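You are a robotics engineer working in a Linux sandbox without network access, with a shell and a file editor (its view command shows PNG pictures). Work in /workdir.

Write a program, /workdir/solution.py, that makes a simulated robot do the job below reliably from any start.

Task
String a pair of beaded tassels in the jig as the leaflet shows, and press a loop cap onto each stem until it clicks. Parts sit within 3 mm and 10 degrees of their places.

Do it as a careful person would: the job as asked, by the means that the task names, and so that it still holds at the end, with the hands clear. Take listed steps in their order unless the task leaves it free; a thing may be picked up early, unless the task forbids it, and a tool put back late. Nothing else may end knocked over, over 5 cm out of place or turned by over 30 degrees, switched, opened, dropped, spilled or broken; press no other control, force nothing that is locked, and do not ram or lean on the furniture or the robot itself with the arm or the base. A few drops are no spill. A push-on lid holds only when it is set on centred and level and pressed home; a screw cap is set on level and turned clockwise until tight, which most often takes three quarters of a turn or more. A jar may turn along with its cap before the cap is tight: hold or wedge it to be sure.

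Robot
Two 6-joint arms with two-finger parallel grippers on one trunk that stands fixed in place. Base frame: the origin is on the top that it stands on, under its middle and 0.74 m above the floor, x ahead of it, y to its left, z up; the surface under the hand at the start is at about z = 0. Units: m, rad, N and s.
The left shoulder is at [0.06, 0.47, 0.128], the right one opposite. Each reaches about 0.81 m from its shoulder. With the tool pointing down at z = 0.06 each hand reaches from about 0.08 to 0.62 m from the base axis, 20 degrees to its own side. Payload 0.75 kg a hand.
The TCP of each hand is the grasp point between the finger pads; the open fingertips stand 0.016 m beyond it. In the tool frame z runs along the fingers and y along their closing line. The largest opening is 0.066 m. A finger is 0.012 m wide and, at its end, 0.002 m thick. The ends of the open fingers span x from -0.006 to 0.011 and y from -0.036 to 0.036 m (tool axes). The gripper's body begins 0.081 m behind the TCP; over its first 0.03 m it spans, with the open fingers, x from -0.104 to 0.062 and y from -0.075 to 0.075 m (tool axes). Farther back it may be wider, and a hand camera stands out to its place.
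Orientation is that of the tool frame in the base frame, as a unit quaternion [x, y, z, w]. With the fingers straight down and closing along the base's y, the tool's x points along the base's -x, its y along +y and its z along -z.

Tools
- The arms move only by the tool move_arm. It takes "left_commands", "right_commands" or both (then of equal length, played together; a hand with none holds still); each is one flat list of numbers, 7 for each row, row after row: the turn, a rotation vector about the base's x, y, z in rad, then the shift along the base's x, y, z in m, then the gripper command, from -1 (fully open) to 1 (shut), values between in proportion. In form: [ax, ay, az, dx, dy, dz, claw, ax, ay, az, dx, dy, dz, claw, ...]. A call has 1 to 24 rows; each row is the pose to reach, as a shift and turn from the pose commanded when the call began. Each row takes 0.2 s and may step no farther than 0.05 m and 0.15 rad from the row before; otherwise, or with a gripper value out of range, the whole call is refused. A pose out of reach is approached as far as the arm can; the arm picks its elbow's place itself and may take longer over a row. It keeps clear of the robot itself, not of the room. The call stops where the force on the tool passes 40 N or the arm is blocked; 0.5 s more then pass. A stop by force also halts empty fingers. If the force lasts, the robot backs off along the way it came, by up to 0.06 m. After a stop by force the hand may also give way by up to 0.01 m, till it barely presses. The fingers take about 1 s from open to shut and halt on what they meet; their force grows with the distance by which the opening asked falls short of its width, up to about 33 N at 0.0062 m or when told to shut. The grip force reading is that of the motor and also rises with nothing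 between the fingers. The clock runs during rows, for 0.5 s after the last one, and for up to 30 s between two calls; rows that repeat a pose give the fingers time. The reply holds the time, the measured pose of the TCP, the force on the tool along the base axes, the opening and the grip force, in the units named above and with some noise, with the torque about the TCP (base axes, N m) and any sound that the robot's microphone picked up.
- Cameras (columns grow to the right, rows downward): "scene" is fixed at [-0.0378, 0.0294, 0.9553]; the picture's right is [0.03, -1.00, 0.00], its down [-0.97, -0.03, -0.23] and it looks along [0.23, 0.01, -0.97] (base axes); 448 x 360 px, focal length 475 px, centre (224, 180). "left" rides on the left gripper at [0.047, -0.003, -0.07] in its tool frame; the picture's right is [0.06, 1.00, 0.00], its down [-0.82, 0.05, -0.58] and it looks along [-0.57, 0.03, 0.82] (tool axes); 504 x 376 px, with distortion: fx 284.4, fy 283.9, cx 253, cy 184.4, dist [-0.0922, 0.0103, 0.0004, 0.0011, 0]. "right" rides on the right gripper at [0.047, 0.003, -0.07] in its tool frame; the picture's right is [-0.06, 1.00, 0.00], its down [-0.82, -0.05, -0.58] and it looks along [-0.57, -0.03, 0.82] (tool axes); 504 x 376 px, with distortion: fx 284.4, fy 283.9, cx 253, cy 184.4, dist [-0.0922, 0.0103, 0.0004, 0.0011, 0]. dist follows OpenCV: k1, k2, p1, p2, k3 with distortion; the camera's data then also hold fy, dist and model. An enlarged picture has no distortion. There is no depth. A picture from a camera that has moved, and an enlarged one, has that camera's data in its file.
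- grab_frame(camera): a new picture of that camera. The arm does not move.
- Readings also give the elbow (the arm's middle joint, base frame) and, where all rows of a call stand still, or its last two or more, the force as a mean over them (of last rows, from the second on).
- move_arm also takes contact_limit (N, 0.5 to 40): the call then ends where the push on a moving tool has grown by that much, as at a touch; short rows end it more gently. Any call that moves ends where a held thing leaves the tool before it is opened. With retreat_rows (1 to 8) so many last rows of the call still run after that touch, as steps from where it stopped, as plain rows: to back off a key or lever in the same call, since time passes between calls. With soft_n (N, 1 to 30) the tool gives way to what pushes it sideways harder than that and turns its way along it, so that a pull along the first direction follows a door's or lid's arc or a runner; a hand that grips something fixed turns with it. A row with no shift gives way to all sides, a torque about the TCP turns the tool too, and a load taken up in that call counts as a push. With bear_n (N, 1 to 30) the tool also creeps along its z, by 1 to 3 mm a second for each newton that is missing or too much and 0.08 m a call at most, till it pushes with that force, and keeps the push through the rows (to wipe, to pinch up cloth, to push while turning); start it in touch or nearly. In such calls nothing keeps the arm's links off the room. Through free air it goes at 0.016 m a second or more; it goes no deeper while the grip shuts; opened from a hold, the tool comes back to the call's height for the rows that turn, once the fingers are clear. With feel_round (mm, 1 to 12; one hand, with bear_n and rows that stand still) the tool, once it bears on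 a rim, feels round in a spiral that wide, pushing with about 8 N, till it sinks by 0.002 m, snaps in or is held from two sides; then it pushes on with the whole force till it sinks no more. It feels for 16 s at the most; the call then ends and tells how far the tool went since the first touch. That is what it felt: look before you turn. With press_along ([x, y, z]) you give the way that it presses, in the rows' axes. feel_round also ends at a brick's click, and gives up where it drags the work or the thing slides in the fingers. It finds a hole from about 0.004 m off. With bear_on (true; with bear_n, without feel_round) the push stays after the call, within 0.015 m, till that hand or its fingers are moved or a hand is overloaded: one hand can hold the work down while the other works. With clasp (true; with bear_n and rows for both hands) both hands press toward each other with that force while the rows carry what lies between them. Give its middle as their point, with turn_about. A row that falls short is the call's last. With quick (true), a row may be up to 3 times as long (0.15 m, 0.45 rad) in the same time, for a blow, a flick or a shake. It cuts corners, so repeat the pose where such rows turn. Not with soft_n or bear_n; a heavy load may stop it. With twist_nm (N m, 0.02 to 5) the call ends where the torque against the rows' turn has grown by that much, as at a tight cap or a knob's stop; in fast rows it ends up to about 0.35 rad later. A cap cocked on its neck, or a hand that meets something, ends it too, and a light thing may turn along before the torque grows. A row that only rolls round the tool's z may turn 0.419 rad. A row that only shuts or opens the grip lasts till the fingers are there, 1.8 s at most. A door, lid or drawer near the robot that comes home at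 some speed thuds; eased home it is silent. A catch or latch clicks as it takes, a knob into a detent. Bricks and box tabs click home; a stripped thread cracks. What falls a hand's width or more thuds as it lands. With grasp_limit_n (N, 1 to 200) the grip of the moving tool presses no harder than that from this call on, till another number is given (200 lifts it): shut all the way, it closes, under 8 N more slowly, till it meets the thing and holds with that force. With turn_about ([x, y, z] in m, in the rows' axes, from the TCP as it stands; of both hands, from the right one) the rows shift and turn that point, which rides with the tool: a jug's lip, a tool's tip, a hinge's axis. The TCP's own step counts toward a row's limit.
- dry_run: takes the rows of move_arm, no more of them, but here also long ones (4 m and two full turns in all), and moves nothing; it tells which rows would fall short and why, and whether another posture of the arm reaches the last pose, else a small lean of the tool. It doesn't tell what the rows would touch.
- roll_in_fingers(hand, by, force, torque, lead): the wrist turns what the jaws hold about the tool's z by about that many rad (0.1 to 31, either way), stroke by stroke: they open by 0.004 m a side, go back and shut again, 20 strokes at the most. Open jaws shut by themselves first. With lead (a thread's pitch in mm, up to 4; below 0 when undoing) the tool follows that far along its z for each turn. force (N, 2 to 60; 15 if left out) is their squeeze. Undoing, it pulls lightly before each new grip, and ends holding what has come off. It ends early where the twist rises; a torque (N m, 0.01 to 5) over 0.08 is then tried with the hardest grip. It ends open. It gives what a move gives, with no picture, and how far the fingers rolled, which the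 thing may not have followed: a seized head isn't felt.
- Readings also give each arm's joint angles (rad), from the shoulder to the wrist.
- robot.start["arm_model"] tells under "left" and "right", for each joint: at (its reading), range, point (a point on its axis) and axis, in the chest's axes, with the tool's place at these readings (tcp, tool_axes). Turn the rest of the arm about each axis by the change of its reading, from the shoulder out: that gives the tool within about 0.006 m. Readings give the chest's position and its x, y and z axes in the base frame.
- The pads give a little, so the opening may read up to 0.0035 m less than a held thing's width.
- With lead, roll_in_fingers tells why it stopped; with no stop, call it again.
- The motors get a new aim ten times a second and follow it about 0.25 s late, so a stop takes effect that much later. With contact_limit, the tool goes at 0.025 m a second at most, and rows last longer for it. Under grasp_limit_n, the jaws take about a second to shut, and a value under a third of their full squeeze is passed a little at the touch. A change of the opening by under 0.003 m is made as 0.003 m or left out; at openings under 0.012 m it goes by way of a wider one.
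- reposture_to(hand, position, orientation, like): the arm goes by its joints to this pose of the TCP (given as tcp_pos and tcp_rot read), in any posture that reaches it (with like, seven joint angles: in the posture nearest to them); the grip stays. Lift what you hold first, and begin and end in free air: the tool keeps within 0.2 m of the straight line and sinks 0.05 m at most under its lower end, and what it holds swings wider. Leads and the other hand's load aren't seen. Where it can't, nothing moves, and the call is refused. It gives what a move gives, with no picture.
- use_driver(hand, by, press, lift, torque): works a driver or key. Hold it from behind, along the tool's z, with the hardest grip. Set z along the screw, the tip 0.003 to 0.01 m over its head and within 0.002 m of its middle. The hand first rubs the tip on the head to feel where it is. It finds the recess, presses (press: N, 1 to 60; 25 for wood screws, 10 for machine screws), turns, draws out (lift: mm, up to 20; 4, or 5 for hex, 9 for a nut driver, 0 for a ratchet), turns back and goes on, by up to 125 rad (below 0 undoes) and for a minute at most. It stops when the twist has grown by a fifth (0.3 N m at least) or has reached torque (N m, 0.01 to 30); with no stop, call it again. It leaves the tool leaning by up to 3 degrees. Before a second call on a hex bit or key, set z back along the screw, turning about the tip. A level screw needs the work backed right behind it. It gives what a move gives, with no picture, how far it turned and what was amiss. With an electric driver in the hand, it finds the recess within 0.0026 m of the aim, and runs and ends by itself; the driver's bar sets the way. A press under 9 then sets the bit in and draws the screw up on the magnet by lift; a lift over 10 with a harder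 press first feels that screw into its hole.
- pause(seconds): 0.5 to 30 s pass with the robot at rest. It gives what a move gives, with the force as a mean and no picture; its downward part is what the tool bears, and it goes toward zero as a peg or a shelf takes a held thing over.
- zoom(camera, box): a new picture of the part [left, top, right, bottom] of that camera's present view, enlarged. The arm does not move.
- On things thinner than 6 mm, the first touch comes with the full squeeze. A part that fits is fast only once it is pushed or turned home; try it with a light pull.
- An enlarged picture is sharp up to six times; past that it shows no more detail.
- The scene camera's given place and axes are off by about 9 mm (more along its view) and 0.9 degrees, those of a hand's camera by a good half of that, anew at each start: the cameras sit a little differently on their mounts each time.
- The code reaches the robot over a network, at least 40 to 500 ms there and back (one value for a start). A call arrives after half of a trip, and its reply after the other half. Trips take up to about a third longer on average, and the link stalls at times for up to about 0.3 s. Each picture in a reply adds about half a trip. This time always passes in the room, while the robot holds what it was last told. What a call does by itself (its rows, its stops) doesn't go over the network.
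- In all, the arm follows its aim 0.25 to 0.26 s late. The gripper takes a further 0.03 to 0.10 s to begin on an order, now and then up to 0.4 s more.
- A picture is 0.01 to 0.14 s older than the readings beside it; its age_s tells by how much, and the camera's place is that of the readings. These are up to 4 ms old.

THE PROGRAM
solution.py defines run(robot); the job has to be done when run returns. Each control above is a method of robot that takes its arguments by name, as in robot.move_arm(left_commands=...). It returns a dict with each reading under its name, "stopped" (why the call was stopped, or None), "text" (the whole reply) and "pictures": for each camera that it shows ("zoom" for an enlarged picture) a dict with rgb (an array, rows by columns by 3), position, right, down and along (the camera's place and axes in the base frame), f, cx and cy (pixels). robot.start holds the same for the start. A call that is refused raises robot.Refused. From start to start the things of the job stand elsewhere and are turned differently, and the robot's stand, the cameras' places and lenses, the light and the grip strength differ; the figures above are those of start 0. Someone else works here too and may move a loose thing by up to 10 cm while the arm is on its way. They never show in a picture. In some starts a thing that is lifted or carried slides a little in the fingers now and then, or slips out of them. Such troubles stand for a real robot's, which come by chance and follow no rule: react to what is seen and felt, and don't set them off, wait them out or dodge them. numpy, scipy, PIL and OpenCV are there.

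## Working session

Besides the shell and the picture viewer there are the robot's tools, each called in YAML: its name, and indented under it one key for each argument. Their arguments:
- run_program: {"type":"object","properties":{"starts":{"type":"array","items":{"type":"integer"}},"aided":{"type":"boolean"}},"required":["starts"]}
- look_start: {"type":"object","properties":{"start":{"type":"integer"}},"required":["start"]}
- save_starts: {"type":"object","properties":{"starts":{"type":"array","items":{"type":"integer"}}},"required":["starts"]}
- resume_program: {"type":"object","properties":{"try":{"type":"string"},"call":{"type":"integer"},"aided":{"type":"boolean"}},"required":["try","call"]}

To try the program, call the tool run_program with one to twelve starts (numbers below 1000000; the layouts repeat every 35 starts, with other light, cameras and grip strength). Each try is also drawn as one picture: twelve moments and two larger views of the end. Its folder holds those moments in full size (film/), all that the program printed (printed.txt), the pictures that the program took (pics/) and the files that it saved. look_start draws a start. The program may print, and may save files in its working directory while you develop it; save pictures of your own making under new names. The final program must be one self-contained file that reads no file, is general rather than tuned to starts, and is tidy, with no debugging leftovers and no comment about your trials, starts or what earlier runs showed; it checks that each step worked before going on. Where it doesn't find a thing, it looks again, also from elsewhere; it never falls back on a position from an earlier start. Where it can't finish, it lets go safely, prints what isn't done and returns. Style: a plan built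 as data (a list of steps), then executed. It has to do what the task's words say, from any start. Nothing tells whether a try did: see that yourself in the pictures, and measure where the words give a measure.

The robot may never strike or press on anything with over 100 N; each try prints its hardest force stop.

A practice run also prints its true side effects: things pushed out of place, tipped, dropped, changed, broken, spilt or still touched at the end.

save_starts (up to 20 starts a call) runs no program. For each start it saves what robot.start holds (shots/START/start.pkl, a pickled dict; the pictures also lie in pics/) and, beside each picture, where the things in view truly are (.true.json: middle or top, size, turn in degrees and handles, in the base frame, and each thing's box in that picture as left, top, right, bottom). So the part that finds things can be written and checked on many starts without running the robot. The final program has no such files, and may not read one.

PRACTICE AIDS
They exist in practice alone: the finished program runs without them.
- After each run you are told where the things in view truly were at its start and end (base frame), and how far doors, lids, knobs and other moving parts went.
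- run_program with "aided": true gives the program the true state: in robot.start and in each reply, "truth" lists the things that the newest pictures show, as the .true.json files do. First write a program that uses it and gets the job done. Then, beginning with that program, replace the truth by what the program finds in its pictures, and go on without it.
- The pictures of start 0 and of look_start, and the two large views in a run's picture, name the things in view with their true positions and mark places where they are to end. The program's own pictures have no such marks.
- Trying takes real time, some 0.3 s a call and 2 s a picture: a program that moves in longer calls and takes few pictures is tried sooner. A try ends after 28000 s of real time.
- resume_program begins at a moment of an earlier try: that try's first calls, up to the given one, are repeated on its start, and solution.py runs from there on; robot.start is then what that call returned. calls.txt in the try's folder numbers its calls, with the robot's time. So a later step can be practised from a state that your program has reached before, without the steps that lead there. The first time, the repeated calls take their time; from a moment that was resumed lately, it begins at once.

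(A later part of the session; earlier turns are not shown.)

```bash
cd /workdir && cat src/d_arm.py src/e_room.py
```

```text
# ---------------------------------------------------------------- arm control

WIDEST = 66 * MM
# How far each joint's aim has to lead before friction lets it follow.
FRICTION = np.array([2.5, 12, 6.5, 1.5, 3, 3]) / 1000
STIFFNESS = np.array([43, 265, 227, 10.4, 37, 10.4])


class Arm:
    """Moves one arm by its joints and takes its camera's pictures."""

    def __init__(self, robot, hand):
        self.robot, self.hand = robot, hand
        self.side = 1 if hand == "left" else -1
        self.kinematics, self.clicks = Kinematics(robot.start, hand), []
        self.read(robot.start)
        self.camera = View(robot.start["pictures"][hand], self.kinematics, self.opening)
        self.grey = table_colour(self.camera.rgb[self.camera.free(3 * MM) > 0][::37].astype(float))
        self.distortion = robot.start["pictures"][hand]["dist"][0]
        self.aim, self.sag, self.slack = self.q.copy(), np.zeros(6), np.zeros(6)
        self.jaws, self.load = WIDEST, None

    def read(self, reply):
        """Takes in the readings, and notes where the hand is if a click was heard."""
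        tool = Rotation.from_quat(reply[f"{self.hand}_tcp_rot"]).as_matrix()
        self.q = self.kinematics.read_posture(np.array(reply[f"{self.hand}_tcp_pos"]), tool)
        self.opening = reply[f"{self.hand}_opening"]
        if any(sound in str(reply.get("heard")) for sound in ("snap", "click")):
            self.clicks.append(self.pose().position)

    def pose(self):
        return Pose(*self.kinematics.chain(self.q)[:2])

    def spheres(self):
        """Spheres, in the tool's axes, that cover the hand and what it holds."""
        if self.load:
            return np.vstack([hand_spheres(self.opening), load_spheres(*self.load)])
        return hand_spheres(max(self.jaws, self.opening))

    def lead(self):
        return self.sag + FRICTION * self.slack

    def rows(self, route, pace=1.0):
        """Aims, row by row, that take the arm through the route's postures despite sag and friction."""
        posts, paces = [self.aim], []
        for here, goal in zip([self.q, *route], route):
            self.slack += (np.sign(goal - here) - self.slack) * np.minimum(np.abs(goal - here) / 0.002, 1)
            posts += [here + self.lead(), goal + self.lead()]
            paces += [1.0, pace]
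        posts = np.array(posts)
        tcp, tool = self.kinematics.read_chain(np.linspace(posts[:-1], posts[1:], 7))[:2]
        shift, twist = norm(np.diff(tcp, axis=0)), norm(np.diff(tool, axis=0).reshape(6, -1, 9)) / np.sqrt(2)
        cost = np.max([shift.max(0) / 0.0078, twist.max(0) / 0.0235, np.abs(np.diff(posts, axis=0)).max(1) / 0.22], 0)
        cost = np.r_[0, np.cumsum(cost / paces + 1e-6)]
        count = int(np.ceil(cost[-1] + 0.5))
        marks = cost[-1] * np.minimum(np.arange(1, count + 2) / (count - 0.5), 1)
        return list(np.array([np.interp(marks, cost, joint) for joint in posts.T]).T)

    def commands(self, rows):
        start, chain = self.kinematics.read_chain(self.aim), self.kinematics.read_chain(np.array(rows))
        claw = np.full(len(rows), np.clip(1 - 2 * self.jaws / WIDEST, -1, 1))
        return np.c_[turn_of(chain.tool @ start.tool.T), chain.tcp - start.tcp, claw].ravel().tolist()

    def line(self, goal):
        """Postures along the straight way from the present pose to another."""
        here = self.pose()
        shift, twist = goal.position - here.position, turn_of(goal.axes @ here.axes.T)
        count = 1 + int(max(norm(shift) / 0.012, norm(twist) / 0.1))
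        shares = np.arange(1, count + 1)[:, None] / count
        return list(self.kinematics.posture(here.position + shares * shift, turn(shares * twist) @ here.axes))

    def follow(self, route, pace=1.0):
        """Goes through free air."""
        follow_together({self: route}, pace)

    def lift(self, height, pace=0.5):
        self.follow(self.line(shifted(self.pose(), UP * height)), pace)

    def glide(self, goal, pace, **options):
        """Goes straight to a pose, perhaps in touch with something."""
        return play({self: self.rows(self.line(goal), pace)}, **options)

    def settle(self, goal, point, tolerance, pace=0.25, tries=5):
        """Goes straight to a pose and mends it till a point of the tool is near enough to its place."""
        for _ in range(tries):
            self.follow(self.line(goal), pace)
            if norm(self.miss(goal, point) / tolerance) < 1:
                break

    def miss(self, goal, point):
        here = self.pose()
        return here.position - goal.position + (here.axes - goal.axes) @ point

    def push(self, goal, point, force):
        """Bears with a force on something that holds a point of the tool at its place in a pose."""
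        q = self.kinematics.posture(*goal)
        chain = self.kinematics.chain(q)
        pivots = np.array([self.kinematics.shoulder] * 2 + [chain.elbow] + [chain.wrist] * 3)
        give = np.cross(chain.axes, goal.position + goal.axes @ point - pivots) @ force / STIFFNESS
        aim = q + self.sag + give + FRICTION * np.tanh(give / 0.004)
        return play({self: list(np.linspace(self.aim, aim, 3)[1:])})

    def set_jaws(self, width, **options):
        self.jaws = width
        return play({self: [self.aim]}, **options)

    def sight(self, q):
        """The view that the camera would have in a posture."""
        view = copy.copy(self.camera)
        view.q, view.opening = q, self.opening
        view.place()
        return view

    def look(self):
        return View(self.robot.grab_frame(camera=self.hand)["pictures"][self.hand], self.kinematics, self.opening)

    def zoom(self, point, radius):
        """An enlarged view of a point's surroundings."""
        view, size = self.sight(self.q), np.array(self.camera.rgb.shape[1::-1])
        off = np.clip(view.pixels(point), 0, size) - view.centre
        middle = view.centre + off * (1 + self.distortion * np.sum(np.square(off / view.f)))
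        span = size * np.clip(2 * radius * view.f / max(view.depth(point), MM) / size[1], 1 / 6, 0.9)
        corner = np.clip(middle - span / 2, 0, size - span)
        reply = self.robot.zoom(camera=self.hand, box=[int(v) for v in (*corner, *(corner + span))])
        return View(reply["pictures"]["zoom"], self.kinematics, self.opening)


def play(rows, **options):
    """Plays rows of aims on one arm or both; returns the last reply."""
    count = max(map(len, rows.values()))
    rows = {arm: own + [own[-1]] * (count - len(own)) for arm, own in rows.items()}
    for first in range(0, count, 24):
        batch = {arm: own[first:first + 24] for arm, own in rows.items()}
        lists = {f"{arm.hand}_commands": arm.commands(own) for arm, own in batch.items()}
        robot = next(iter(rows)).robot
        try:
            reply = robot.move_arm(**lists, **options)
        except robot.Refused as refusal:
            raise Trouble(f"a move was refused: {refusal}") from refusal
        for arm, own in batch.items():
            arm.read(reply)
            arm.aim = arm.q + arm.lead() if reply["stopped"] else own[-1]
        if reply["stopped"]:
            break
    return reply


def follow_together(routes, pace=1.0):
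    """Takes one arm or both through free air, and learns their sag from where they come to rest."""
    reply = play({arm: arm.rows(route, pace) for arm, route in routes.items()})
    if reply["stopped"]:
        raise Trouble(f"the arm was stopped: {reply['stopped']}")
    for arm, route in routes.items():
        arm.sag += (0.6 if len(route) == 1 and pace < 0.5 else 1) * (arm.aim - arm.q - arm.lead())


# ---------------------------------------------------------------- keeping clear

def finger_spheres():
    rows = []
    for back in (1, 5, 11, 19, 30, 46, 66, 82):
        radius = min(0.75 + 0.21 * back, 14)
        rows += [(x, radius, 15.8 - back, radius + 0.08 * back)
                 for x in np.linspace(-1 - 0.41 * back + radius, 8.7 + 0.3 * back - radius, 3)]
    return np.array(rows) * MM


# Spheres (x, y, z, radius) that cover the hand in the tool's axes, each with a margin.
FINGER_SPHERES = finger_spheres()
BODY_SPHERES = np.array([(x, y, -90, 22) for x in (-10, 10) for y in (-62, -32, 0, 32, 62)]
                        + [(53, 0, -86, 24), (36, 0, -104, 28), (-70, 0, -118, 34), (-102, 0, -118, 36)]
                        + [(0, 0, z, 52) for z in (-130, -165, -200)]) * MM
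# Upright cylinders (x, y, radius, top): the robot's mast and the arms' feet.
ROBOT_COLUMNS = [(0.01, 0, 0.06, 1.0), (0.06, 0.47, 0.075, 0.17), (0.06, -0.47, 0.075, 0.17),
                 (0.06, 0.47, 0.11, 0.025), (0.06, -0.47, 0.11, 0.025)]
CLUTTER_HEIGHT = 40 * MM


def hand_spheres(opening):
    fingers = [(FINGER_SPHERES + [0, opening / 2, 0, 0]) * [1, side, 1, 1] for side in (-1, 1)]
    return np.vstack([*fingers, BODY_SPHERES])


class Obstacles:
    """What an arm has to keep clear of at one moment."""

    def __init__(self, room, arm, columns):
        self.room, self.kinematics = room, arm.kinematics
        self.boxes, self.columns = room.boxes(), np.array(columns, np.float32)

    def distance(self, points):
        x, y, z = np.moveaxis(points.astype(np.float32)[..., None], -2, 0)
        aside = np.hypot(x - self.columns[:, 0], y - self.columns[:, 1]) - self.columns[:, 2]
        above = z - self.columns[:, 3]
        least = (np.hypot(np.maximum(aside, 0), np.maximum(above, 0)) + np.minimum(np.maximum(aside, above), 0)).min(-1)
        clutter = np.hypot(self.room.overview.at(self.room.clutter, points), np.maximum(z[..., 0] - CLUTTER_HEIGHT, 0))
        return np.min([least, clutter, z[..., 0]] + [box_distance(box, points) for box in self.boxes], 0)

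    def clearance(self, q, spheres):
        """For each posture, the least gap round the hand's spheres and the forearm."""
        chain = self.kinematics.chain(q)
        hand = chain.tcp[:, None] + spheres[:, :3] @ chain.tool.transpose(0, 2, 1)
        forearm = np.linspace(chain.wrist, chain.elbow, 6, axis=1)[:, 1:]
        return (self.distance(np.concatenate([hand, forearm], 1)) - np.r_[spheres[:, 3], [0.055] * 5]).min(1)

    def strain(self, q):
        """A cost that grows near the ends of the joints' useful ranges, and is endless beyond them."""
        lowest = np.maximum(self.kinematics.limits[:, 0] + 0.08, [-2, -9, 0.5, -9, 0.25, -9])
        spare = np.minimum(q - lowest, np.minimum(self.kinematics.limits[:, 1] - 0.06, [2, 9, 9, 9, 9, 9]) - q)
        return np.where(spare.min(-1) > 0, np.sum((0.12 / (np.abs(spare) + 0.04)) ** 2, -1), np.inf)

    def route(self, start, goal, spheres, margin=12 * MM):
        """Postures by which to reach a goal: the shortest clear way through some raised postures."""
        ends, chance = self.kinematics.chain(np.array([start, goal])), np.random.default_rng(0)
        posts = [np.array([start, goal])]
        for rise in (0.025, 0.06, 0.11, 0.18):
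            between = start + np.linspace(0, 1, 5)[:, None] * (goal - start)
            for strayed in (between, *between + chance.normal(size=(4, 5, 6)) * [0.2, 0.2, 0.2, 0.3, 0.3, 0.4]):
                chain = self.kinematics.chain(strayed)
                posts.append(self.kinematics.posture(chain.tcp + UP * rise, chain.tool))
        posts = np.vstack(posts)
        gaps = self.clearance(posts, spheres)

        def is_clear(q, gap):
            away = norm(self.kinematics.chain(q).tcp[:, None] - ends.tcp)
            return gap > np.minimum(margin, (gaps[:2] - MM + margin * away / 0.12).min(1))

        posts = posts[(np.arange(len(posts)) < 2) | np.isfinite(self.strain(posts)) & is_clear(posts, gaps)]
        tcp = self.kinematics.chain(posts).tcp
        lengths = np.hypot(norm(tcp[:, None] - tcp), 0.25 * norm(posts[:, None] - posts)) + 0.01
        checked = set()
        while True:
            before, path = dijkstra(lengths, indices=1, return_predecessors=True)[1], [0]
            while path[-1] > 1 or len(path) == 1:
                path.append(before[path[-1]])
            if path[-1] < 0:
                if margin > 4 * MM:
                    return self.route(start, goal, spheres, margin / 2)
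                raise Trouble("there is no clear way")
            for a, b in set(zip(path, path[1:])) - checked:
                q = np.linspace(posts[a], posts[b], 2 + int(lengths[a, b] / 0.008))
                checked.add((a, b))
                if not is_clear(q, self.clearance(q, spheres)).all():
                    lengths[a, b] = lengths[b, a] = np.inf
                    break
            else:
                return list(posts[path[1:]])
```

```bash
cd /workdir && cat src/e_stock.py src/f_grasp.py
```

```text
# ---------------------------------------------------------------- the room and its parts

# Poses of the left hand (x, y, z, yaw, pitch, roll) that the right hand mirrors.
READY, PARKED = (0.25, 0.22, 0.26, 0, 0, 0), (0.28, 0.48, 0.27, -30, 10, 0)
SURVEY = [(0.23, 0.14, 0.24, 70, 35, 5), (0.22, 0.36, 0.24, 60, 35, -25), (0.14, 0.22, 0.24, 20, 30, 0),
          (0.14, 0.16, 0.23, -20, -15, -10), (0.33, 0.18, 0.24, -40, -5, -5), (0.22, 0.25, 0.23, -50, -35, 0),
          (0.19, 0.36, 0.24, -60, 5, 0), (0.31, 0.35, 0.24, -80, 25, 10), (0.33, 0.22, 0.24, -100, 30, 20),
          (0.25, 0.38, 0.24, -130, 35, 0), (0.23, 0.15, 0.24, -170, 35, 10), (0.24, 0.24, 0.24, -190, 30, 0)]
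SURVEY_VARIANTS = [(0, 0, 0, 0, 0, 0), (0, 0.02, 0.015, 12, 0, 0), (0, 0.01, 0.03, -10, 5, 0)]


def mirrored(arm, place):
    x, y, z, yaw, pitch, roll = place
    return Pose(np.array([x, y * arm.side, z]), tool_axes(yaw * arm.side * DEG, pitch * DEG, roll * arm.side * DEG))


def survey(arms, variant):
    """Views of the whole table from both hands, which stay above all that stands on it."""
    def go(place):
        follow_together({arm: [arm.kinematics.posture(*mirrored(arm, place))] for arm in arms})

    views = []
    go(READY)
    for place in SURVEY:
        go(np.add(place, SURVEY_VARIANTS[variant % len(SURVEY_VARIANTS)]))
        views += [arm.look() for arm in arms]
    go(READY)
    go(PARKED)
    return views


def fit_part(kind, guesses, patches, **options):
    """The best fit from some guesses; for a loop cap, with the turn of its loop."""
    if kind.shape is not CAP:
        return best_fit(kind.shape, guesses, patches, **options)
    looped = []
    for body in (fit(CAP, guess, patches, **options) for guess in guesses):
        around = [patch(view, body.position, LOOPED_CAP.extent + 3 * MM, view.held) for view in patches]
        looped += search(LOOPED_CAP, around, body.axes @ about(2, np.arange(0, 180, 12) * DEG), [0, 0, 0], 1)
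    return best_fit(LOOPED_CAP, looped, patches, **options)


def fit_resting(kind, views, ground, count, reach=7 * MM):
    """A kind's best pose near a point of the ground: upright, or with its axis in one of count directions."""
    others, play, options = directions(count, 0 if kind.two_ended else -1), 15 * DEG, {}
    if kind.shape is TASSEL:
        others, play = about(2, np.arange(0, 360, 6) * DEG) @ about(1, 91 * DEG), 3 * DEG
        options = {"widths": (3, 2, 1.5, 1, 0.7, 0.5, 0.4)}
    patches, fits = [patch(view, ground + UP * kind.foot, kind.span + reach + 3 * MM) for view in views], []
    for orientations, depth, play in ((np.eye(3)[None], 0, 2 * DEG), (others, 3 * MM * (len(views) > 1), play)):
        heights = -(orientations[:, 2] @ kind.shape.points.T).min(1) - kind.foot
        guesses = search(kind.shape, patches, orientations, [reach, reach, depth], 2 + count // 100, heights)
        if kind.shape is CAP and orientations is others:
            guesses += [Pose(guess.position, guess.axes @ about(0, np.pi)) for guess in guesses[:2]]
        fits.append(fit_part(kind, guesses, patches, leeway=([4 * MM, 4 * MM, 1.5 * MM], play), **options))
    return fits[1] if fits[1].evidence > fits[0].evidence + 3 * len(views) else fits[0]


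class Part:
    """Something loose: the kinds that it may be, each with its best pose, and the close views of it."""

    def __init__(self, fits, surety):
        self.surety, self.views, self.known, self.failures = surety, [], False, 0
        self.weigh(fits)

    def weigh(self, fits):
        self.fits = fits
        self.assume(max(fits, key=lambda kind: fits[kind].evidence))

    def assume(self, kind):
        self.kind, self.pose = kind, Pose(*self.fits[kind][:2])

    def doubt(self, kind):
        """A cost for taking it to be of a kind."""
        if kind not in self.fits:
            return np.inf
        behind = max(found.score for found in self.fits.values()) - self.fits[kind].score
        return 12 * behind - 4 * np.log(self.surety) + 2 * self.failures

    def columns(self):
        """Upright cylinders (x, y, radius, top) that hold it."""
        if self.kind.shape is TASSEL:
            along, radii = np.array([[-19, 0, 20, *range(40, 134, 10)], [14, 13, 13] + [5] * 10]) * MM
            x, y, z = (self.pose.position + along[:, None] * self.pose.axes[:, 2]).T
            return list(zip(x, y, radii, z + radii))
        points, (x, y, z) = self.kind.shape.points @ self.pose.axes.T, self.pose.position
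        columns = [(x, y, norm(points[:, :2]).max(), z + points[:, 2].max())]
        if self.kind.shape is CAP:
            x, y, z = self.pose.position + self.pose.axes[:, 2] * LOOP_HEIGHT
            columns.append((x, y, 5 * MM, z + 5 * MM))
        return columns


HOVER = 3 * MM


class Stem:
    """A socket of the jig and what is strung in it."""

    def __init__(self, arm, socket):
        self.arm, self.strung = arm, []
        self.place(socket)

    def place(self, socket):
        self.socket, self.tip = socket, socket + UP * (TASSEL_LENGTH - SOCKET_DEPTH)

    def bare(self):
        """The length of stem above the last part."""
        return TASSEL_LENGTH - sum(kind.rise for kind in self.strung)

    def top(self):
        """Where the last part's origin rests."""
        kind = self.strung[-1]
        return self.tip + UP * (kind.foot - (CAP_DEPTH if kind.shape is CAP else self.bare() + kind.rise))

    def stations(self, kind, gap=6 * MM):
        """Where the next part's origin is just before it goes on, and where it is let go."""
        if kind.shape is TASSEL:
            return [self.socket + UP * (kind.foot + HOVER + 2 * MM), self.socket + UP * (kind.foot - SOCKET_DEPTH + MM)]
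        depth = CAP_DEPTH if kind.shape is CAP else min(self.bare() - gap, 45 * MM)
        return [self.tip + UP * (kind.foot + HOVER), self.tip + UP * (kind.foot - depth)]

    def columns(self):
        x, y, z = self.tip
        columns = [(x, y, 3 * MM, z)] if self.strung else []
        for kind, top in zip(self.strung, z - TASSEL_LENGTH + np.cumsum([kind.rise for kind in self.strung])):
            columns.append((x, y, kind.shape.radius, top + (26 * MM if kind.shape is CAP else 0)))
        return columns


class Room:
    """The table and what is on it."""

    def __init__(self, arms, views, features):
        self.arms, self.parts, self.blanks, self.surveys, self.fruitless = arms, [], [], 0, 0
        self.overview = Overview(views, 14 * MM, 1.5 * MM)
        self.jig, self.leaflet = find_jig(views), find_leaflet(features, self.overview)
        rough = Overview(views, BOARD_SIZE[2], 3 * MM).wooden_blocks(BOARD_SIZE, False)[:2]
        self.boards = [board for board in (fit_block(BOARD, pose, views) for pose in rough) if board.score > 0.25]
        self.clutter = find_clutter(self.overview, self.boxes())
        pins = grid([-1, 0, 1], [-1, 0, 1], [0]) * PIN_PITCH
        self.fixtures = ROBOT_COLUMNS + [(x, y, 2.5 * MM, PIN_TOP) for board in self.boards
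                                         for x, y, _ in board.position + pins @ board.axes.T]
        sockets = min([self.sockets(), self.sockets()[::-1]],
                      key=lambda pair: sum(norm(pair - [arm.kinematics.shoulder for arm in arms]) ** 4))
        self.stems = [Stem(arm, socket) for arm, socket in zip(arms, sockets)]
        self.find_parts(views)
        self.fixtures += [(*part.pose.position[:2], 19 * MM, PIN_TOP + MM) for part in self.parts
                          if part.kind.shape is TASSEL]

    def update(self, views):
        """Takes in a new survey."""
        self.fruitless += 1
        with contextlib.suppress(Trouble):
            self.jig = find_jig(views)
        for stem in self.stems:
            socket = min(self.sockets(), key=lambda socket: norm(socket - stem.socket))
            if norm(socket - stem.socket) > 4 * MM:
                stem.place(socket)
        self.find_parts(views)

    def sockets(self):
        return self.jig.position * [1, 1, 0] + UP * JIG_SIZE[2] + np.outer([1, -1], self.lengthwise()) * SOCKET_OFFSET

    def has_clicked(self, stem):
        return any(norm(place - stem.tip) < 45 * MM for arm in self.arms for place in arm.clicks)

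    def lengthwise(self):
        return unit(self.jig.axes[:, 0] * [1, 1, 0])

    def boxes(self):
        return [self.leaflet, solid(self.jig, JIG_SIZE), *(solid(board, BOARD_SIZE) for board in self.boards)]

    def obstacles(self, arm, without=()):
        """All but some parts or stems, with the other arm parked."""
        things = [thing for thing in self.parts + self.stems if thing not in without]
        parked = (PARKED[0], -arm.side * PARKED[1], 0.11, 0.6)
        return Obstacles(self, arm, [*self.fixtures, parked, *(column for thing in things for column in thing.columns())])

    def ground(self, point):
        """The point of the table, a board or the jig under another; at an edge, one between their heights."""
        around = point * [1, 1, 0] + 6 * MM * heading(np.arange(6))
        tops = [(box_distance(box, around) < 0) * (box.position[2] + box.half[2]) for box in self.boxes()[1:]]
        return np.r_[point[:2], np.max(tops, 0).mean()]

    def sightings(self, views):
        """Rows of a colour, a point where something small of that colour shows, and how clearly."""
        for z, on_jig in ((11 * MM, False), (JIG_SIZE[2] + 8 * MM, True)):
            overview = Overview(views, z, 1.2 * MM)
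            cells = overview.ground
            area = (box_distance(self.boxes()[1], cells * [1, 1, 0]) < 0) == on_jig
            area &= (cells[..., 0] > 0) & (np.abs(cells[..., 1]) < 0.52)
            area &= (self.overview.at(self.clutter, cells) > 9 * MM) & (box_distance(self.leaflet, cells) > -4 * MM)
            for x, y, radius in [column[:3] for column in ROBOT_COLUMNS] + [(*s[:2], 22 * MM) for s in self.sockets()]:
                area &= norm(cells[..., :2] - [x, y]) > radius
            maps = {colour: cv2.GaussianBlur(np.float32(mask), (0, 0), 4) * 1.8
                    for colour, mask in colour_masks(overview.tint).items()}
            maps["plain"] = overview.glints() / 2
            for colour, image in maps.items():
                for cell in map(tuple, overview.peaks(image, 0.5, 14 * MM)):
                    if area[cell]:
                        yield colour, cells[cell], min(image[cell], 1)

    def find_parts(self, views):
        parts, self.parts, self.stale = [], [], False
        self.surveys += 1
        for colour, point, clearness in self.sightings(views):
            near = best_views(views, point + 12 * MM * heading(np.arange(6)), 4)
            if near:
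                fits = {kind: fit_resting(kind, near, self.ground(point), 40)
                        for kind in KINDS.values() if kind.colour == colour}
                score = max(found.score for found in fits.values())
                parts.append(Part(fits, clearness * np.clip(score / 0.4, 0.1, 1)))
                parts[-1].failures = 3 * sum(norm((point - blank)[:2]) < 8 * MM for blank in self.blanks)
        for part in sorted(parts, key=lambda part: -part.surety):
            if part.surety > 0.3 and all(norm((part.pose.position - other.pose.position)[:2]) > 11 * MM
                                         for other in self.parts):
                self.parts.append(part)
        DEV('stock', self)  # dev

    def likeliest(self, kind, arm):
        """The part that is best taken for a kind by an arm, or None."""
        def cost(part):
            place = part.pose.position
            astray = min(box_distance(box, place) for box in self.boxes()[1:])
            return part.doubt(kind) + (astray / 0.08) ** 2 - 2 * np.tanh(place[1] * arm.side / 0.1) - part.known

        return min((part for part in self.parts if cost(part) < 16), key=cost, default=None)


# ---------------------------------------------------------------- choosing grasps

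YAWS = np.arange(-180, 180, 15) * DEG
# The tool's pitch against a part's axis.
PITCHES = np.r_[-110:-40:10, -40:40:5, 40:111:10] * DEG
# Where a part may lie between the pads (tool x, y, z), with a cost for being near their ends.
PAD_SPOTS = np.array([(4, 0, 8), (4, 0, 10.5), (4, 0, 12.5), (2, 0, 13), (6, 0, 12.5), (4, 0, 14.2)]) * MM
PAD_COSTS = np.array([0, 0.3, 1, 2, 2, 5])
# Ever less careful ways to go round a part: the gap beside it, the least clearance and a cost.
ALLOWANCES = [(5.5 * MM, 0.5 * MM, 0), (3 * MM, 0.5 * MM, 2), (2.5 * MM, -MM, 8), (2 * MM, -3.5 * MM, 22)]
APPROACH, TASSEL_APPROACH = 32 * MM, 72 * MM
Grasp = namedtuple("Grasp", "tool way jaws held cost")


def within(outer, inner):
    """A pose that is given in another's axes, in the axes of the base."""
    return Pose(outer.position + (outer.axes @ inner.position[..., None])[..., 0], outer.axes @ inner.axes)


def inverse(pose):
    axes = np.swapaxes(pose.axes, -1, -2)
    return Pose(-(axes @ pose.position[..., None])[..., 0], axes)


def shifted(pose, shift):
    return Pose(pose.position + shift, pose.axes)


def pick_row(poses, index):
    return Pose(poses.position[index], poses.axes[index])


def cheapest(poses, costs, lack):
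    if not np.isfinite(costs).any():
        raise Trouble(f"there is {lack}")
    return pick_row(poses, costs.argmin())


def holds(kind, pitch, spot=PAD_SPOTS[2]):
    """A part's pose in the tool's axes when gripped at a pitch and at a spot of the pads."""
    axes = np.swapaxes(tool_axes(0 * pitch, pitch), -1, -2)
    return Pose(spot - axes[..., 2] * kind.hold, axes)


def load_spheres(kind, held):
    if kind.shape is TASSEL:
        along, radii = np.array([[-19, 0, 23, 54], [16, 14, 14, 8]]) * MM
    else:
        along, radii = np.zeros(1), np.array([kind.shape.extent])
    return np.c_[held.position + along[:, None] * held.axes[:, 2], radii]


def overhang(kind, held):
    """How far the fingertips reach below a held part's lower face."""
    tips = FINGER[:2] - held.position[..., None, :]
    return -(tips @ held.axes[..., 2:])[..., 0].min(-1) - kind.foot


def pose_costs(obstacles, stations, opening, least):
    """For tool poses that go through some stations: a cost that grows with strain and narrow gaps."""
    postures = [obstacles.kinematics.posture(*station) for station in stations]
    costs = np.max([obstacles.strain(q) for q in postures], 0)
    costs[(np.abs(np.diff(postures, axis=0)) > 1).any((0, 2))] = np.inf
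    gaps = np.full(len(costs), np.inf)
    for q in postures:
        alive = np.isfinite(costs) & (gaps > least)
        gaps[alive] = np.minimum(gaps[alive], obstacles.clearance(q[alive], hand_spheres(opening)))
    return np.where(gaps > least, costs + (2.5 * MM / (np.abs(gaps - least) + 1.2 * MM)) ** 2, np.inf)


def deliveries(obstacles, kind, held, places, yaws=YAWS):
    """For each hold and each yaw: the cost of leading the part upright through some places."""
    hold, yaw = grid(np.arange(len(held.position)), np.arange(len(yaws))).T
    stations = [within(Pose(place, about(2, yaws[yaw])), inverse(pick_row(held, hold))) for place in places]
    return pose_costs(obstacles, stations, kind.width + 6 * MM, 0).reshape(-1, len(yaws))


def upright_frames(part):
    """Axes of a part with each end that may be the upper one along z, and y level."""
    ups = part.pose.axes[:, 2] * np.array([[1], [-1]])[:1 + part.kind.two_ended]
    return about(2, np.arctan2(ups[:, 1], ups[:, 0])) @ about(1, np.arccos(np.clip(ups[:, 2], -1, 1)))


def best_grasp(obstacles, part, pitch_costs, near=None):
    """The cheapest grasp of a part, given what each pitch costs later on; None if there is none."""
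    kind, frames = part.kind, upright_frames(part)
    end, yaw, pitch, spot = grid(*map(np.arange, map(len, (frames, YAWS, PITCHES, PAD_SPOTS)))).T
    held = holds(kind, PITCHES[pitch], PAD_SPOTS[spot])
    tool = within(Pose(part.pose.position, frames[end] @ about(2, YAWS[yaw])), inverse(held))
    costs = pitch_costs[pitch] + PAD_COSTS[spot] + (angle_between(tool.axes[:, :, 2], -UP) / 0.6) ** 2
    costs += (tool.axes[:, 2, 1] / 0.2) ** 2
    if near is not None:
        costs += np.minimum(np.sum(np.square(tool.axes - near), (1, 2)) / 0.2, 2.5)
    usable = np.isfinite(costs) & (tool.axes[:, 2, 2] < -0.6) & (np.abs(tool.axes[:, 2, 1]) < 0.55)
    if kind.shape is CAP:
        usable &= overhang(kind, held) < 0.5 * MM
    rows = np.flatnonzero(usable)
    tool, held, costs = pick_row(tool, rows), pick_row(held, rows), costs[rows]
    way = unit(UP - tool.axes[:, :, 1] * tool.axes[:, 2:, 1]) * (TASSEL_APPROACH if kind.shape is TASSEL else APPROACH)
    stations, options = [shifted(tool, way * share) for share in (0, 0.35, 1)], []
    for gap, least, penalty in ALLOWANCES:
        jaws = max(kind.width, 10 * MM) + 2 * gap
        total = costs + penalty + pose_costs(obstacles, stations, jaws, least)
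        if np.isfinite(total).any():
            i = total.argmin()
            options.append(Grasp(pick_row(tool, i), way[i], jaws, pick_row(held, i), total[i]))
            if total[i] < costs.min() + 3 + 3 * penalty:
                break
    return min(options, key=lambda grasp: grasp.cost, default=None)


def pitch_costs(obstacles, kind, places):
    """What each pitch costs when the part is led through some places."""
    costs = deliveries(obstacles, kind, holds(kind, PITCHES), places).min(1)
    return costs + ((PITCHES - 8 * DEG) / (20 * DEG if kind.shape is TASSEL else 40 * DEG)) ** 2


def viewpoint(arm, obstacles, point, shunned=None):
    """A clear pose from which the camera looks down on a point, not too near a shunned place."""
    yaw, pitch, back = grid(YAWS, np.arange(-30, 61, 15) * DEG, [45 * MM, 75 * MM, 120 * MM]).T
    axes = tool_axes(yaw, pitch)
    tools = Pose(point - axes[:, :, 2] * back[:, None] - axes[:, :, 0] * 10 * MM, axes)
    cameras = within(tools, Pose(*arm.kinematics.camera_in_tool())).position
    costs = pose_costs(obstacles, [tools], arm.jaws, 5 * MM) + back / 0.05
    costs += ((angle_between(cameras - point, UP) - 24 * DEG) / (12 * DEG)) ** 2
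    costs += 0.3 * np.sum(np.square(arm.kinematics.posture(*tools) - arm.q), 1)
    if shunned is not None:
        costs += 20 * (angle_between(cameras - point, shunned - point) < 25 * DEG)
    return cheapest(tools, costs, "no place to look from")


def lookout(arm, obstacles, hover, target, size, earlier):
    """A pose near the hover from which the camera sees a target past the load, unlike some earlier sights."""
    kind, held = arm.load
    offsets = grid(np.arange(-60, 61, 10), np.arange(-60, 61, 10), [5, 20]) * MM
    postures = arm.kinematics.posture(hover.position + offsets, np.broadcast_to(hover.axes, (len(offsets), 3, 3)))
    view = arm.sight(arm.kinematics.posture(*hover))
    sights, load = target - offsets - view.position, within(hover, held).position - view.position
    seen = angle_between(sights, load) > size / norm(sights) + (kind.shape.radius + 3 * MM) / norm(load)
    seen &= view.shows((target - offsets)[:, None] + size * np.array([X, -X, Y, -Y])).reshape(-1, 4).all(1)
    costs = obstacles.strain(postures) + (norm(offsets) / 0.04) ** 2 + 100 * ~seen
    costs += ((angle_between(sights, -UP) - 24 * DEG) / (10 * DEG)) ** 2
    costs += (np.maximum(angle_between(sights, view.axes[:, 2]) - 28 * DEG, 0) / (4 * DEG)) ** 2
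    costs += 200 * (obstacles.clearance(postures, arm.spheres()) < 3 * MM)
    for sight in earlier:
        costs += 30 * np.exp(-angle_between(sights, sight) / (15 * DEG))
    return shifted(hover, offsets[costs.argmin()])


def resting_place(arm, obstacles, near):
    """A pose that sets the load on a free spot of the table near a point, as upright as the hand allows."""
    kind, held = arm.load
    spots = grid(np.arange(0.1, 0.43, 0.02), np.arange(-0.36, 0.37, 0.02), [0.07])
    crowding = (0.07 - obstacles.distance(spots)) / (3 * MM) + norm(spots - near) / 0.05
    rows = np.argsort(crowding)[:12]
    spot, yaw, pitch = grid(rows, np.arange(len(YAWS)), np.arange(-60, 61, 10)).T
    axes = tool_axes(YAWS[yaw], pitch * DEG)
    points = np.vstack([held.position + kind.shape.points @ held.axes.T, FINGER[:2]]) - held.position
    places = spots[spot] * [1, 1, 0] + np.outer(2.5 * MM - (axes[:, 2] @ points.T).min(1), UP)
    tools = Pose(places - axes @ held.position, axes)
    tilt = angle_between(axes @ held.axes[:, 2], UP)
    costs = crowding[spot] + pose_costs(obstacles, [tools, shifted(tools, UP * APPROACH)], kind.width + 10 * MM, 0)
    costs += (np.minimum(tilt, np.pi - tilt if kind.two_ended else np.pi) / (15 * DEG)) ** 2
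    return cheapest(tools, costs + 0.1 * np.sum(np.square(arm.kinematics.posture(*tools) - arm.q), 1), "no free spot")
```

```bash
cd /workdir && cat src/g_look.py src/h_skills.py
```

```text
# ---------------------------------------------------------------- going about and looking closely

# The least share of a shape's edges that shows a thing: beyond doubt, where it is sought, where it was just put.
CLEAR, SEEN, GLIMPSED = 0.52, 0.36, 0.22


def travel(room, arm, goal):
    """Takes an arm to a pose by a clear way, once the other arm is parked."""
    for other in room.arms:
        if other is not arm:
            park(room, other)
    arm.follow(room.obstacles(arm).route(arm.q, arm.kinematics.posture(*goal), arm.spheres()))


def is_parked(arm):
    return norm(arm.pose().position - mirrored(arm, PARKED).position) < 0.04


def park(room, arm):
    if not is_parked(arm):
        arm.follow(room.obstacles(arm).route(arm.q, arm.kinematics.posture(*mirrored(arm, PARKED)), arm.spheres()))


def take_stock(room):
    for arm in room.arms:
        park(room, arm)
        arm.jaws = WIDEST
    room.update(survey(room.arms, room.surveys))


def whole(kind):
    return LOOPED_CAP if kind.shape is CAP else kind.shape


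def examine(room, arm, part):
    """Looks at a part from where the arm is; tells whether it is there."""
    place = part.pose.position
    view = arm.look() if part.kind.shape is TASSEL else arm.zoom(place, 24 * MM)
    part.views = part.views[-2:] + [view]
    if not part.known:
        part.weigh({kind: fit_resting(kind, part.views, room.ground(place), 300) for kind in part.fits})
    shape, patches = whole(part.kind), [patch(view, part.pose.position, part.kind.span + 7 * MM)]
    guesses = search(shape, patches, [part.pose.axes], [4 * MM, 4 * MM, 0], 1)
    found = best_fit(shape, guesses, patches, leeway=([3 * MM, 3 * MM, 0.7 * MM], 2 * DEG))
    DEV('examine', shape, found, view, Pose(place, part.pose.axes), part, colour_at(view, arm.grey, found.position, shape.radius))  # dev
    if found.score < SEEN or colour_at(view, arm.grey, found.position, shape.radius) != part.kind.colour:
        return False
    stands = angle_between(found.axes[:, 2], UP) < 7 * DEG
    if stands:
        found = found._replace(axes=swing(found.axes[:, 2], UP) @ found.axes)
    apart = max(angle_between(other.position - place, view.position - place) for other in part.views)
    if part.known or stands or apart > 20 * DEG:
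        part.known, part.surety = True, 1.0
        part.weigh({part.kind: found})
    return True


def is_holding(arm):
    return arm.load is not None and arm.opening > max(arm.load[0].width / 3, 0.6 * MM)


def leading_end(kind, pose):
    return pose.position - pose.axes[:, 2] * kind.foot


def examine_load(arm):
    """Measures how the part lies in the fingers; tells whether it lies as it was thought to."""
    kind, held = arm.load
    if not is_holding(arm):
        raise Trouble(f"the {kind.name} has left the fingers")
    radius = 36 * MM if kind.shape is TASSEL else kind.span + 6 * MM
    view = arm.zoom(within(arm.pose(), held).position, radius).in_tool()
    patches = [patch(view, held.position, radius + 4 * MM, held=True)]
    options = {"leeway": ([2 * MM, 0.5 * MM, MM], 4 * DEG), "pivot": kind.hold}
    if kind.shape is TASSEL:
        options["leeway"] = [1.5 * MM, 0.3 * MM, MM], [0.7 * DEG, 3 * DEG, DEG]
        guesses = [Pose(held.position + X * shift + (held.axes - axes)[:, 2] * kind.hold, axes)
                   for shift in (-2 * MM, 2 * MM) for axes in about(1, np.arange(-14, 15, 2) * DEG) @ held.axes]
    else:
        guesses = search(kind.shape, patches, held.axes @ directions(120, 0.3), [5 * MM, MM, 3 * MM], 3)
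    found, other = fit(whole(kind), held, patches, **options), fit_part(kind, guesses, patches, **options)
    if other.evidence > found.evidence + 2 + min(angle_between(other.axes[:, 2], held.axes[:, 2]) / (5 * DEG), 3):
        found = other
    DEV('held', whole(kind), found, view, held)  # dev
    if found.score < (0.25 if kind.shape is TASSEL else SEEN):
        raise Trouble(f"the {kind.name} does not lie in the fingers as it should")
    arm.load = kind, Pose(*found[:2])
    shifts = norm([found.position - held.position, leading_end(kind, found) - leading_end(kind, held)])
    return shifts.max() < 2.5 * MM and angle_between(found.axes[:, 2], held.axes[:, 2]) < 14 * DEG


def find_upright(arm, shape, place, reach, colour=None, least=SEEN):
    """Looks for an upright shape near a place whose height is about known; gives the fit or None."""
    view = arm.zoom(place, min(shape.extent, shape.radius + 6 * MM) + reach + 4 * MM)
    patches = [patch(view, place, shape.extent + reach + 5 * MM)]
    level_view = angle_between(view.position - place, UP) > 50 * DEG
    guesses = [search(shape, patches, [about(2, turned)], [reach, reach, 3 * MM * level_view], 1)[0]
               for turned in (np.arange(0, 180, 15) * DEG if shape is LOOPED_CAP else [0.0])]
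    found = best_fit(shape, guesses, patches, widths=(0.6, 0.4, 0.3, 0.25, 0.25),
                     leeway=([3 * MM, 3 * MM, (0.3 + level_view) * MM], np.multiply([1.5, 1.5, 10], DEG)))
    DEV('target', shape, found, view, Pose(place, np.eye(3)), None, colour_at(view, arm.grey, found.position, shape.radius))  # dev
    if found.score > least and colour in (None, colour_at(view, arm.grey, found.position, shape.radius)):
        return found
    return None


def locate(room, arm, hover, shape, place):
    """Carries the load round a target till two sights of it cross; gives that point."""
    sights, lines = [], []
    for least in (CLEAR, CLEAR, CLEAR, SEEN, SEEN, SEEN):
        travel(room, arm, lookout(arm, room.obstacles(arm), hover, place, shape.radius + 7 * MM, sights))
        found, camera = find_upright(arm, shape, place, 7 * MM, least=least), arm.sight(arm.q).position
        sights.append(place - camera)
        if found:
            ray = unit(found.position - camera)
            lines.append(np.c_[np.eye(3), found.position] - np.outer(ray, np.r_[ray, ray @ found.position]))
            for other in lines[:-1]:
                rows = np.vstack([other, lines[-1], 0.2 * np.r_[UP, place[2]]])
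                point, misfit = np.linalg.lstsq(rows[:, :3], rows[:, 3], rcond=None)[:2]
                DEV('crossing', point * 1e3, np.sqrt(misfit) * 1e3)  # dev
                if misfit[0] < MM ** 2:
                    return point
    room.stale = True
    raise Trouble("the stem or its socket is not to be seen")


def find_topmost(room, arm, stem, least=SEEN):
    """Looks, from several sides if need be, for a stem's last part in its place; gives the fit or None."""
    kind, shunned = stem.strung[-1], None
    shape, place, colour = whole(kind), stem.top(), kind.colour
    if kind.shape is TASSEL:
        shape, place, colour, least = rod(12 * MM), stem.tip, None, SEEN
    for attempt in range(3):
        if attempt or not arm.sight(arm.q).shows(place + shape.radius * heading(np.arange(6))).all():
            travel(room, arm, viewpoint(arm, room.obstacles(arm), place, shunned))
        found = find_upright(arm, shape, place, 5 * MM, colour, least)
        if found:
            return found
        shunned = arm.sight(arm.q).position
    return None


# ---------------------------------------------------------------- picking up and putting down

GRIP_FORCE = 28
Pick = namedtuple("Pick", "arm grasp direct cost")


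def choose_pick(room, stem, part):
    """The best way to take a part: by either arm, perhaps brushing other beads, perhaps only to set it down anew."""
    beads = [other for other in room.parts if other.kind.shape is not TASSEL]
    looker = next((arm for arm in room.arms if part.views and part.views[-1].kinematics is arm.kinematics), stem.arm)
    ways = [(4 * (arm is not looker) + 20 * brushing + 14 * (not direct), arm, brushing, direct)
            for arm in room.arms for brushing in (False, True) for direct in (True, False)]
    best = Pick(looker, None, False, np.inf)
    for penalty, arm, brushing, direct in sorted(ways, key=lambda way: way[0])[:None if part.known else 2]:
        if best.cost < penalty + 5:
            break
        costs = np.zeros(len(PITCHES))
        if direct:
            costs = pitch_costs(room.obstacles(arm, [stem, part]), part.kind, stem.stations(part.kind))
        near = arm.pose().axes if part.views and arm is looker else None
        grasp = best_grasp(room.obstacles(arm, [part] + beads * brushing), part, costs, near)
        if grasp and grasp.cost + penalty < best.cost:
            best = Pick(arm, grasp, direct, grasp.cost + penalty)
    DEV('pick', part, best)  # dev
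    return best


def is_above(arm, grasp):
    here = arm.pose()
    off = arm.miss(shifted(grasp.tool, grasp.way), PAD_SPOTS[1])
    return norm(off[:2]) < 10 * MM and abs(off[2]) < 15 * MM and norm(turn_of(here.axes @ grasp.tool.axes.T)) < 20 * DEG


def descend(arm, tool, way):
    """Brings the open fingers to a pose along a way, and exactly so at its end."""
    arm.settle(shifted(tool, way - 13 * MM * unit(way)), PAD_SPOTS[1], [2 * MM, 2 * MM, 5 * MM], tries=2)
    arm.settle(tool, PAD_SPOTS[1], [1.5 * MM, 1.5 * MM, MM], 0.15, 3)


def grip(room, arm, part, grasp):
    """Takes a part from above it and lifts it; tells whether the jaws found it."""
    kind, arm.jaws = part.kind, grasp.jaws
    descend(arm, grasp.tool, grasp.way)
    DEV('grasp', arm, grasp)  # dev
    arm.set_jaws(0, grasp_limit_n=GRIP_FORCE)
    DEV('shut', arm)  # dev
    if max(kind.width - 4 * MM, 0.6 * MM) < arm.opening < kind.width + 1.5 * MM:
        room.parts.remove(part)
        arm.load = kind, within(inverse(arm.pose()), Pose(part.pose.position, part.pose.axes))
        if arm.load[1].axes[:, 2] @ grasp.held.axes[:, 2] < 0:
            arm.load = kind, Pose(arm.load[1].position, arm.load[1].axes @ about(0, np.pi))
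    else:
        arm.set_jaws(grasp.jaws)
        part.views, part.known, part.failures = [], False, part.failures + 1
    arm.lift(norm(grasp.way), 0.4)
    return arm.load is not None


def put_down(room, arm, near):
    """Sets the load on a free spot of the table."""
    goal = resting_place(arm, room.obstacles(arm), near)
    travel(room, arm, shifted(goal, UP * APPROACH))
    descend(arm, goal, UP * APPROACH)
    kind, held = arm.load
    room.parts.append(Part({kind: Fit(*within(arm.pose(), held), 1, 1, None)}, 1.0))
    arm.load = None
    arm.set_jaws(max(kind.width + 10 * MM, 16 * MM))
    arm.lift(APPROACH)
    DEV('put down', kind.name, room.parts[-1].pose.position * 1e3)  # dev


def fetch(room, stem, kind):
    """Gets a part of a kind into a hand that can string it, and returns that arm."""
    for _ in range(24):
        part = room.likeliest(kind, stem.arm)
        if room.stale or part is None:
            if room.fruitless >= len(SURVEY_VARIANTS):
                break
            take_stock(room)
            continue
        part.assume(kind)
        arm, grasp, direct, _ = choose_pick(room, stem, part)
        if part.known and grasp is None:
            part.views, part.known, part.failures = [], False, part.failures + 3
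        elif part.known and is_above(arm, grasp):
            if grip(room, arm, part, grasp):
                if direct:
                    room.fruitless = 0
                    return arm
                examine_load(arm)
                put_down(room, arm, (stem.socket + arm.pose().position) / 2)
        else:
            if grasp and (part.known or not part.views):
                arm.jaws, goal = grasp.jaws, shifted(grasp.tool, grasp.way)
            else:
                arm = arm if part.views else min(room.arms, key=lambda arm: -arm.side * part.pose.position[1])
                shunned = part.views[-1].position if part.views else None
                goal = viewpoint(arm, room.obstacles(arm), part.pose.position, shunned)
            travel(room, arm, goal)
            if not examine(room, arm, part):
                room.parts.remove(part)
                room.blanks.append(part.pose.position)
                room.stale = part.surety > 0.7 and part.failures < 3
    raise Trouble(f"no {kind.name} could be found and taken")


# ---------------------------------------------------------------- stringing

def upright(arm, place):
    """The tool's pose, nearest to the present one, that has the held part upright at a place."""
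    held, tool = arm.load[1], arm.pose().axes
    tool = swing(tool @ held.axes[:, 2], UP) @ tool
    return Pose(place - tool @ held.position, tool)


def load_stations(arm, stem):
    return stem.stations(arm.load[0], max(6 * MM, overhang(*arm.load) + 3 * MM))


def bring(room, arm, stem):
    """Carries the load near its target, and measures both."""
    examine_load(arm)
    kind, held = arm.load
    places = load_stations(arm, stem)
    tools = within(Pose(places[0], about(2, YAWS)), inverse(held))
    costs = deliveries(room.obstacles(arm, [stem]), kind, pick_row(held, None), places)[0]
    costs += 0.15 * np.sum(np.square(arm.kinematics.posture(*tools) - arm.q), 1)
    hover = cheapest(tools, costs, f"no way to string the {kind.name} as it is held")
    if kind.shape is TASSEL:
        stem.place(np.r_[locate(room, arm, hover, SOCKET, stem.socket)[:2], JIG_SIZE[2]])
    else:
        stem.tip = locate(room, arm, hover, rod(min(stem.bare() - 2 * MM, 12 * MM)), stem.tip)


def thread(arm, stem):
    """Lowers the load over the stem, or into the socket; if it meets a rim instead, lifts it again and says no."""
    arm.follow(arm.line(upright(arm, load_stations(arm, stem)[0] + UP * 7 * MM)), 0.4)
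    examine_load(arm)
    above, below = load_stations(arm, stem)
    hover, end = upright(arm, above), leading_end(*arm.load)
    arm.settle(hover, end, [0.7 * MM, 0.7 * MM, 1.8 * MM], 0.15, 6)
    DEV('hover', arm, hover, end)  # dev
    first = HOVER + 9 * MM
    depths = np.unique(np.clip([0, 24 * MM, np.inf], first, max(above[2] - below[2], first)))
    for depth in depths:
        goal = shifted(hover, -UP * depth)
        stopped = arm.glide(goal, 0.1)["stopped"]
        DEV('down', arm, goal, end)  # dev
        if not is_holding(arm):
            raise Trouble(f"the {arm.load[0].name} has left the fingers")
        blocked = stopped or arm.miss(goal, end)[2] > (5.3 if depth == first else 8) * MM
        if blocked or depth in depths[[0, -1]] and not examine_load(arm):
            arm.follow(arm.line(shifted(hover, UP * 14 * MM)), 0.3)
            return False
    return True


def withdraw(arm, stem, opening):
    """Opens the fingers and lifts them clear of a stem."""
    arm.load = None
    arm.set_jaws(opening)
    arm.lift(max(stem.tip[2] + 30 * MM - arm.pose().position[2], 30 * MM), 0.6)


def string(room, stem, kind):
    """Puts a tassel into its socket or a part onto its stem, and sees it in its place."""
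    arm = fetch(room, stem, kind)
    for _ in range(4):
        bring(room, arm, stem)
        if thread(arm, stem):
            withdraw(arm, stem, max(kind.width + 10 * MM, 16 * MM))
            if not confirm(room, arm, stem, kind, GLIMPSED):
                raise Trouble(f"the {kind.name} does not show in its place")
            return
    raise Trouble(f"the {kind.name} does not go on")


def confirm(room, arm, stem, kind, least):
    """Counts a part as strung unless it is not to be seen in its place."""
    stem.strung.append(kind)
    found = None
    try:
        found = find_topmost(room, arm, stem, least)
        DEV('done', arm, stem)  # dev
    finally:
        placed = found is not None or kind.shape is CAP and room.has_clicked(stem)
        if not placed:
            stem.strung.pop()
            room.stale = True
    return placed
```

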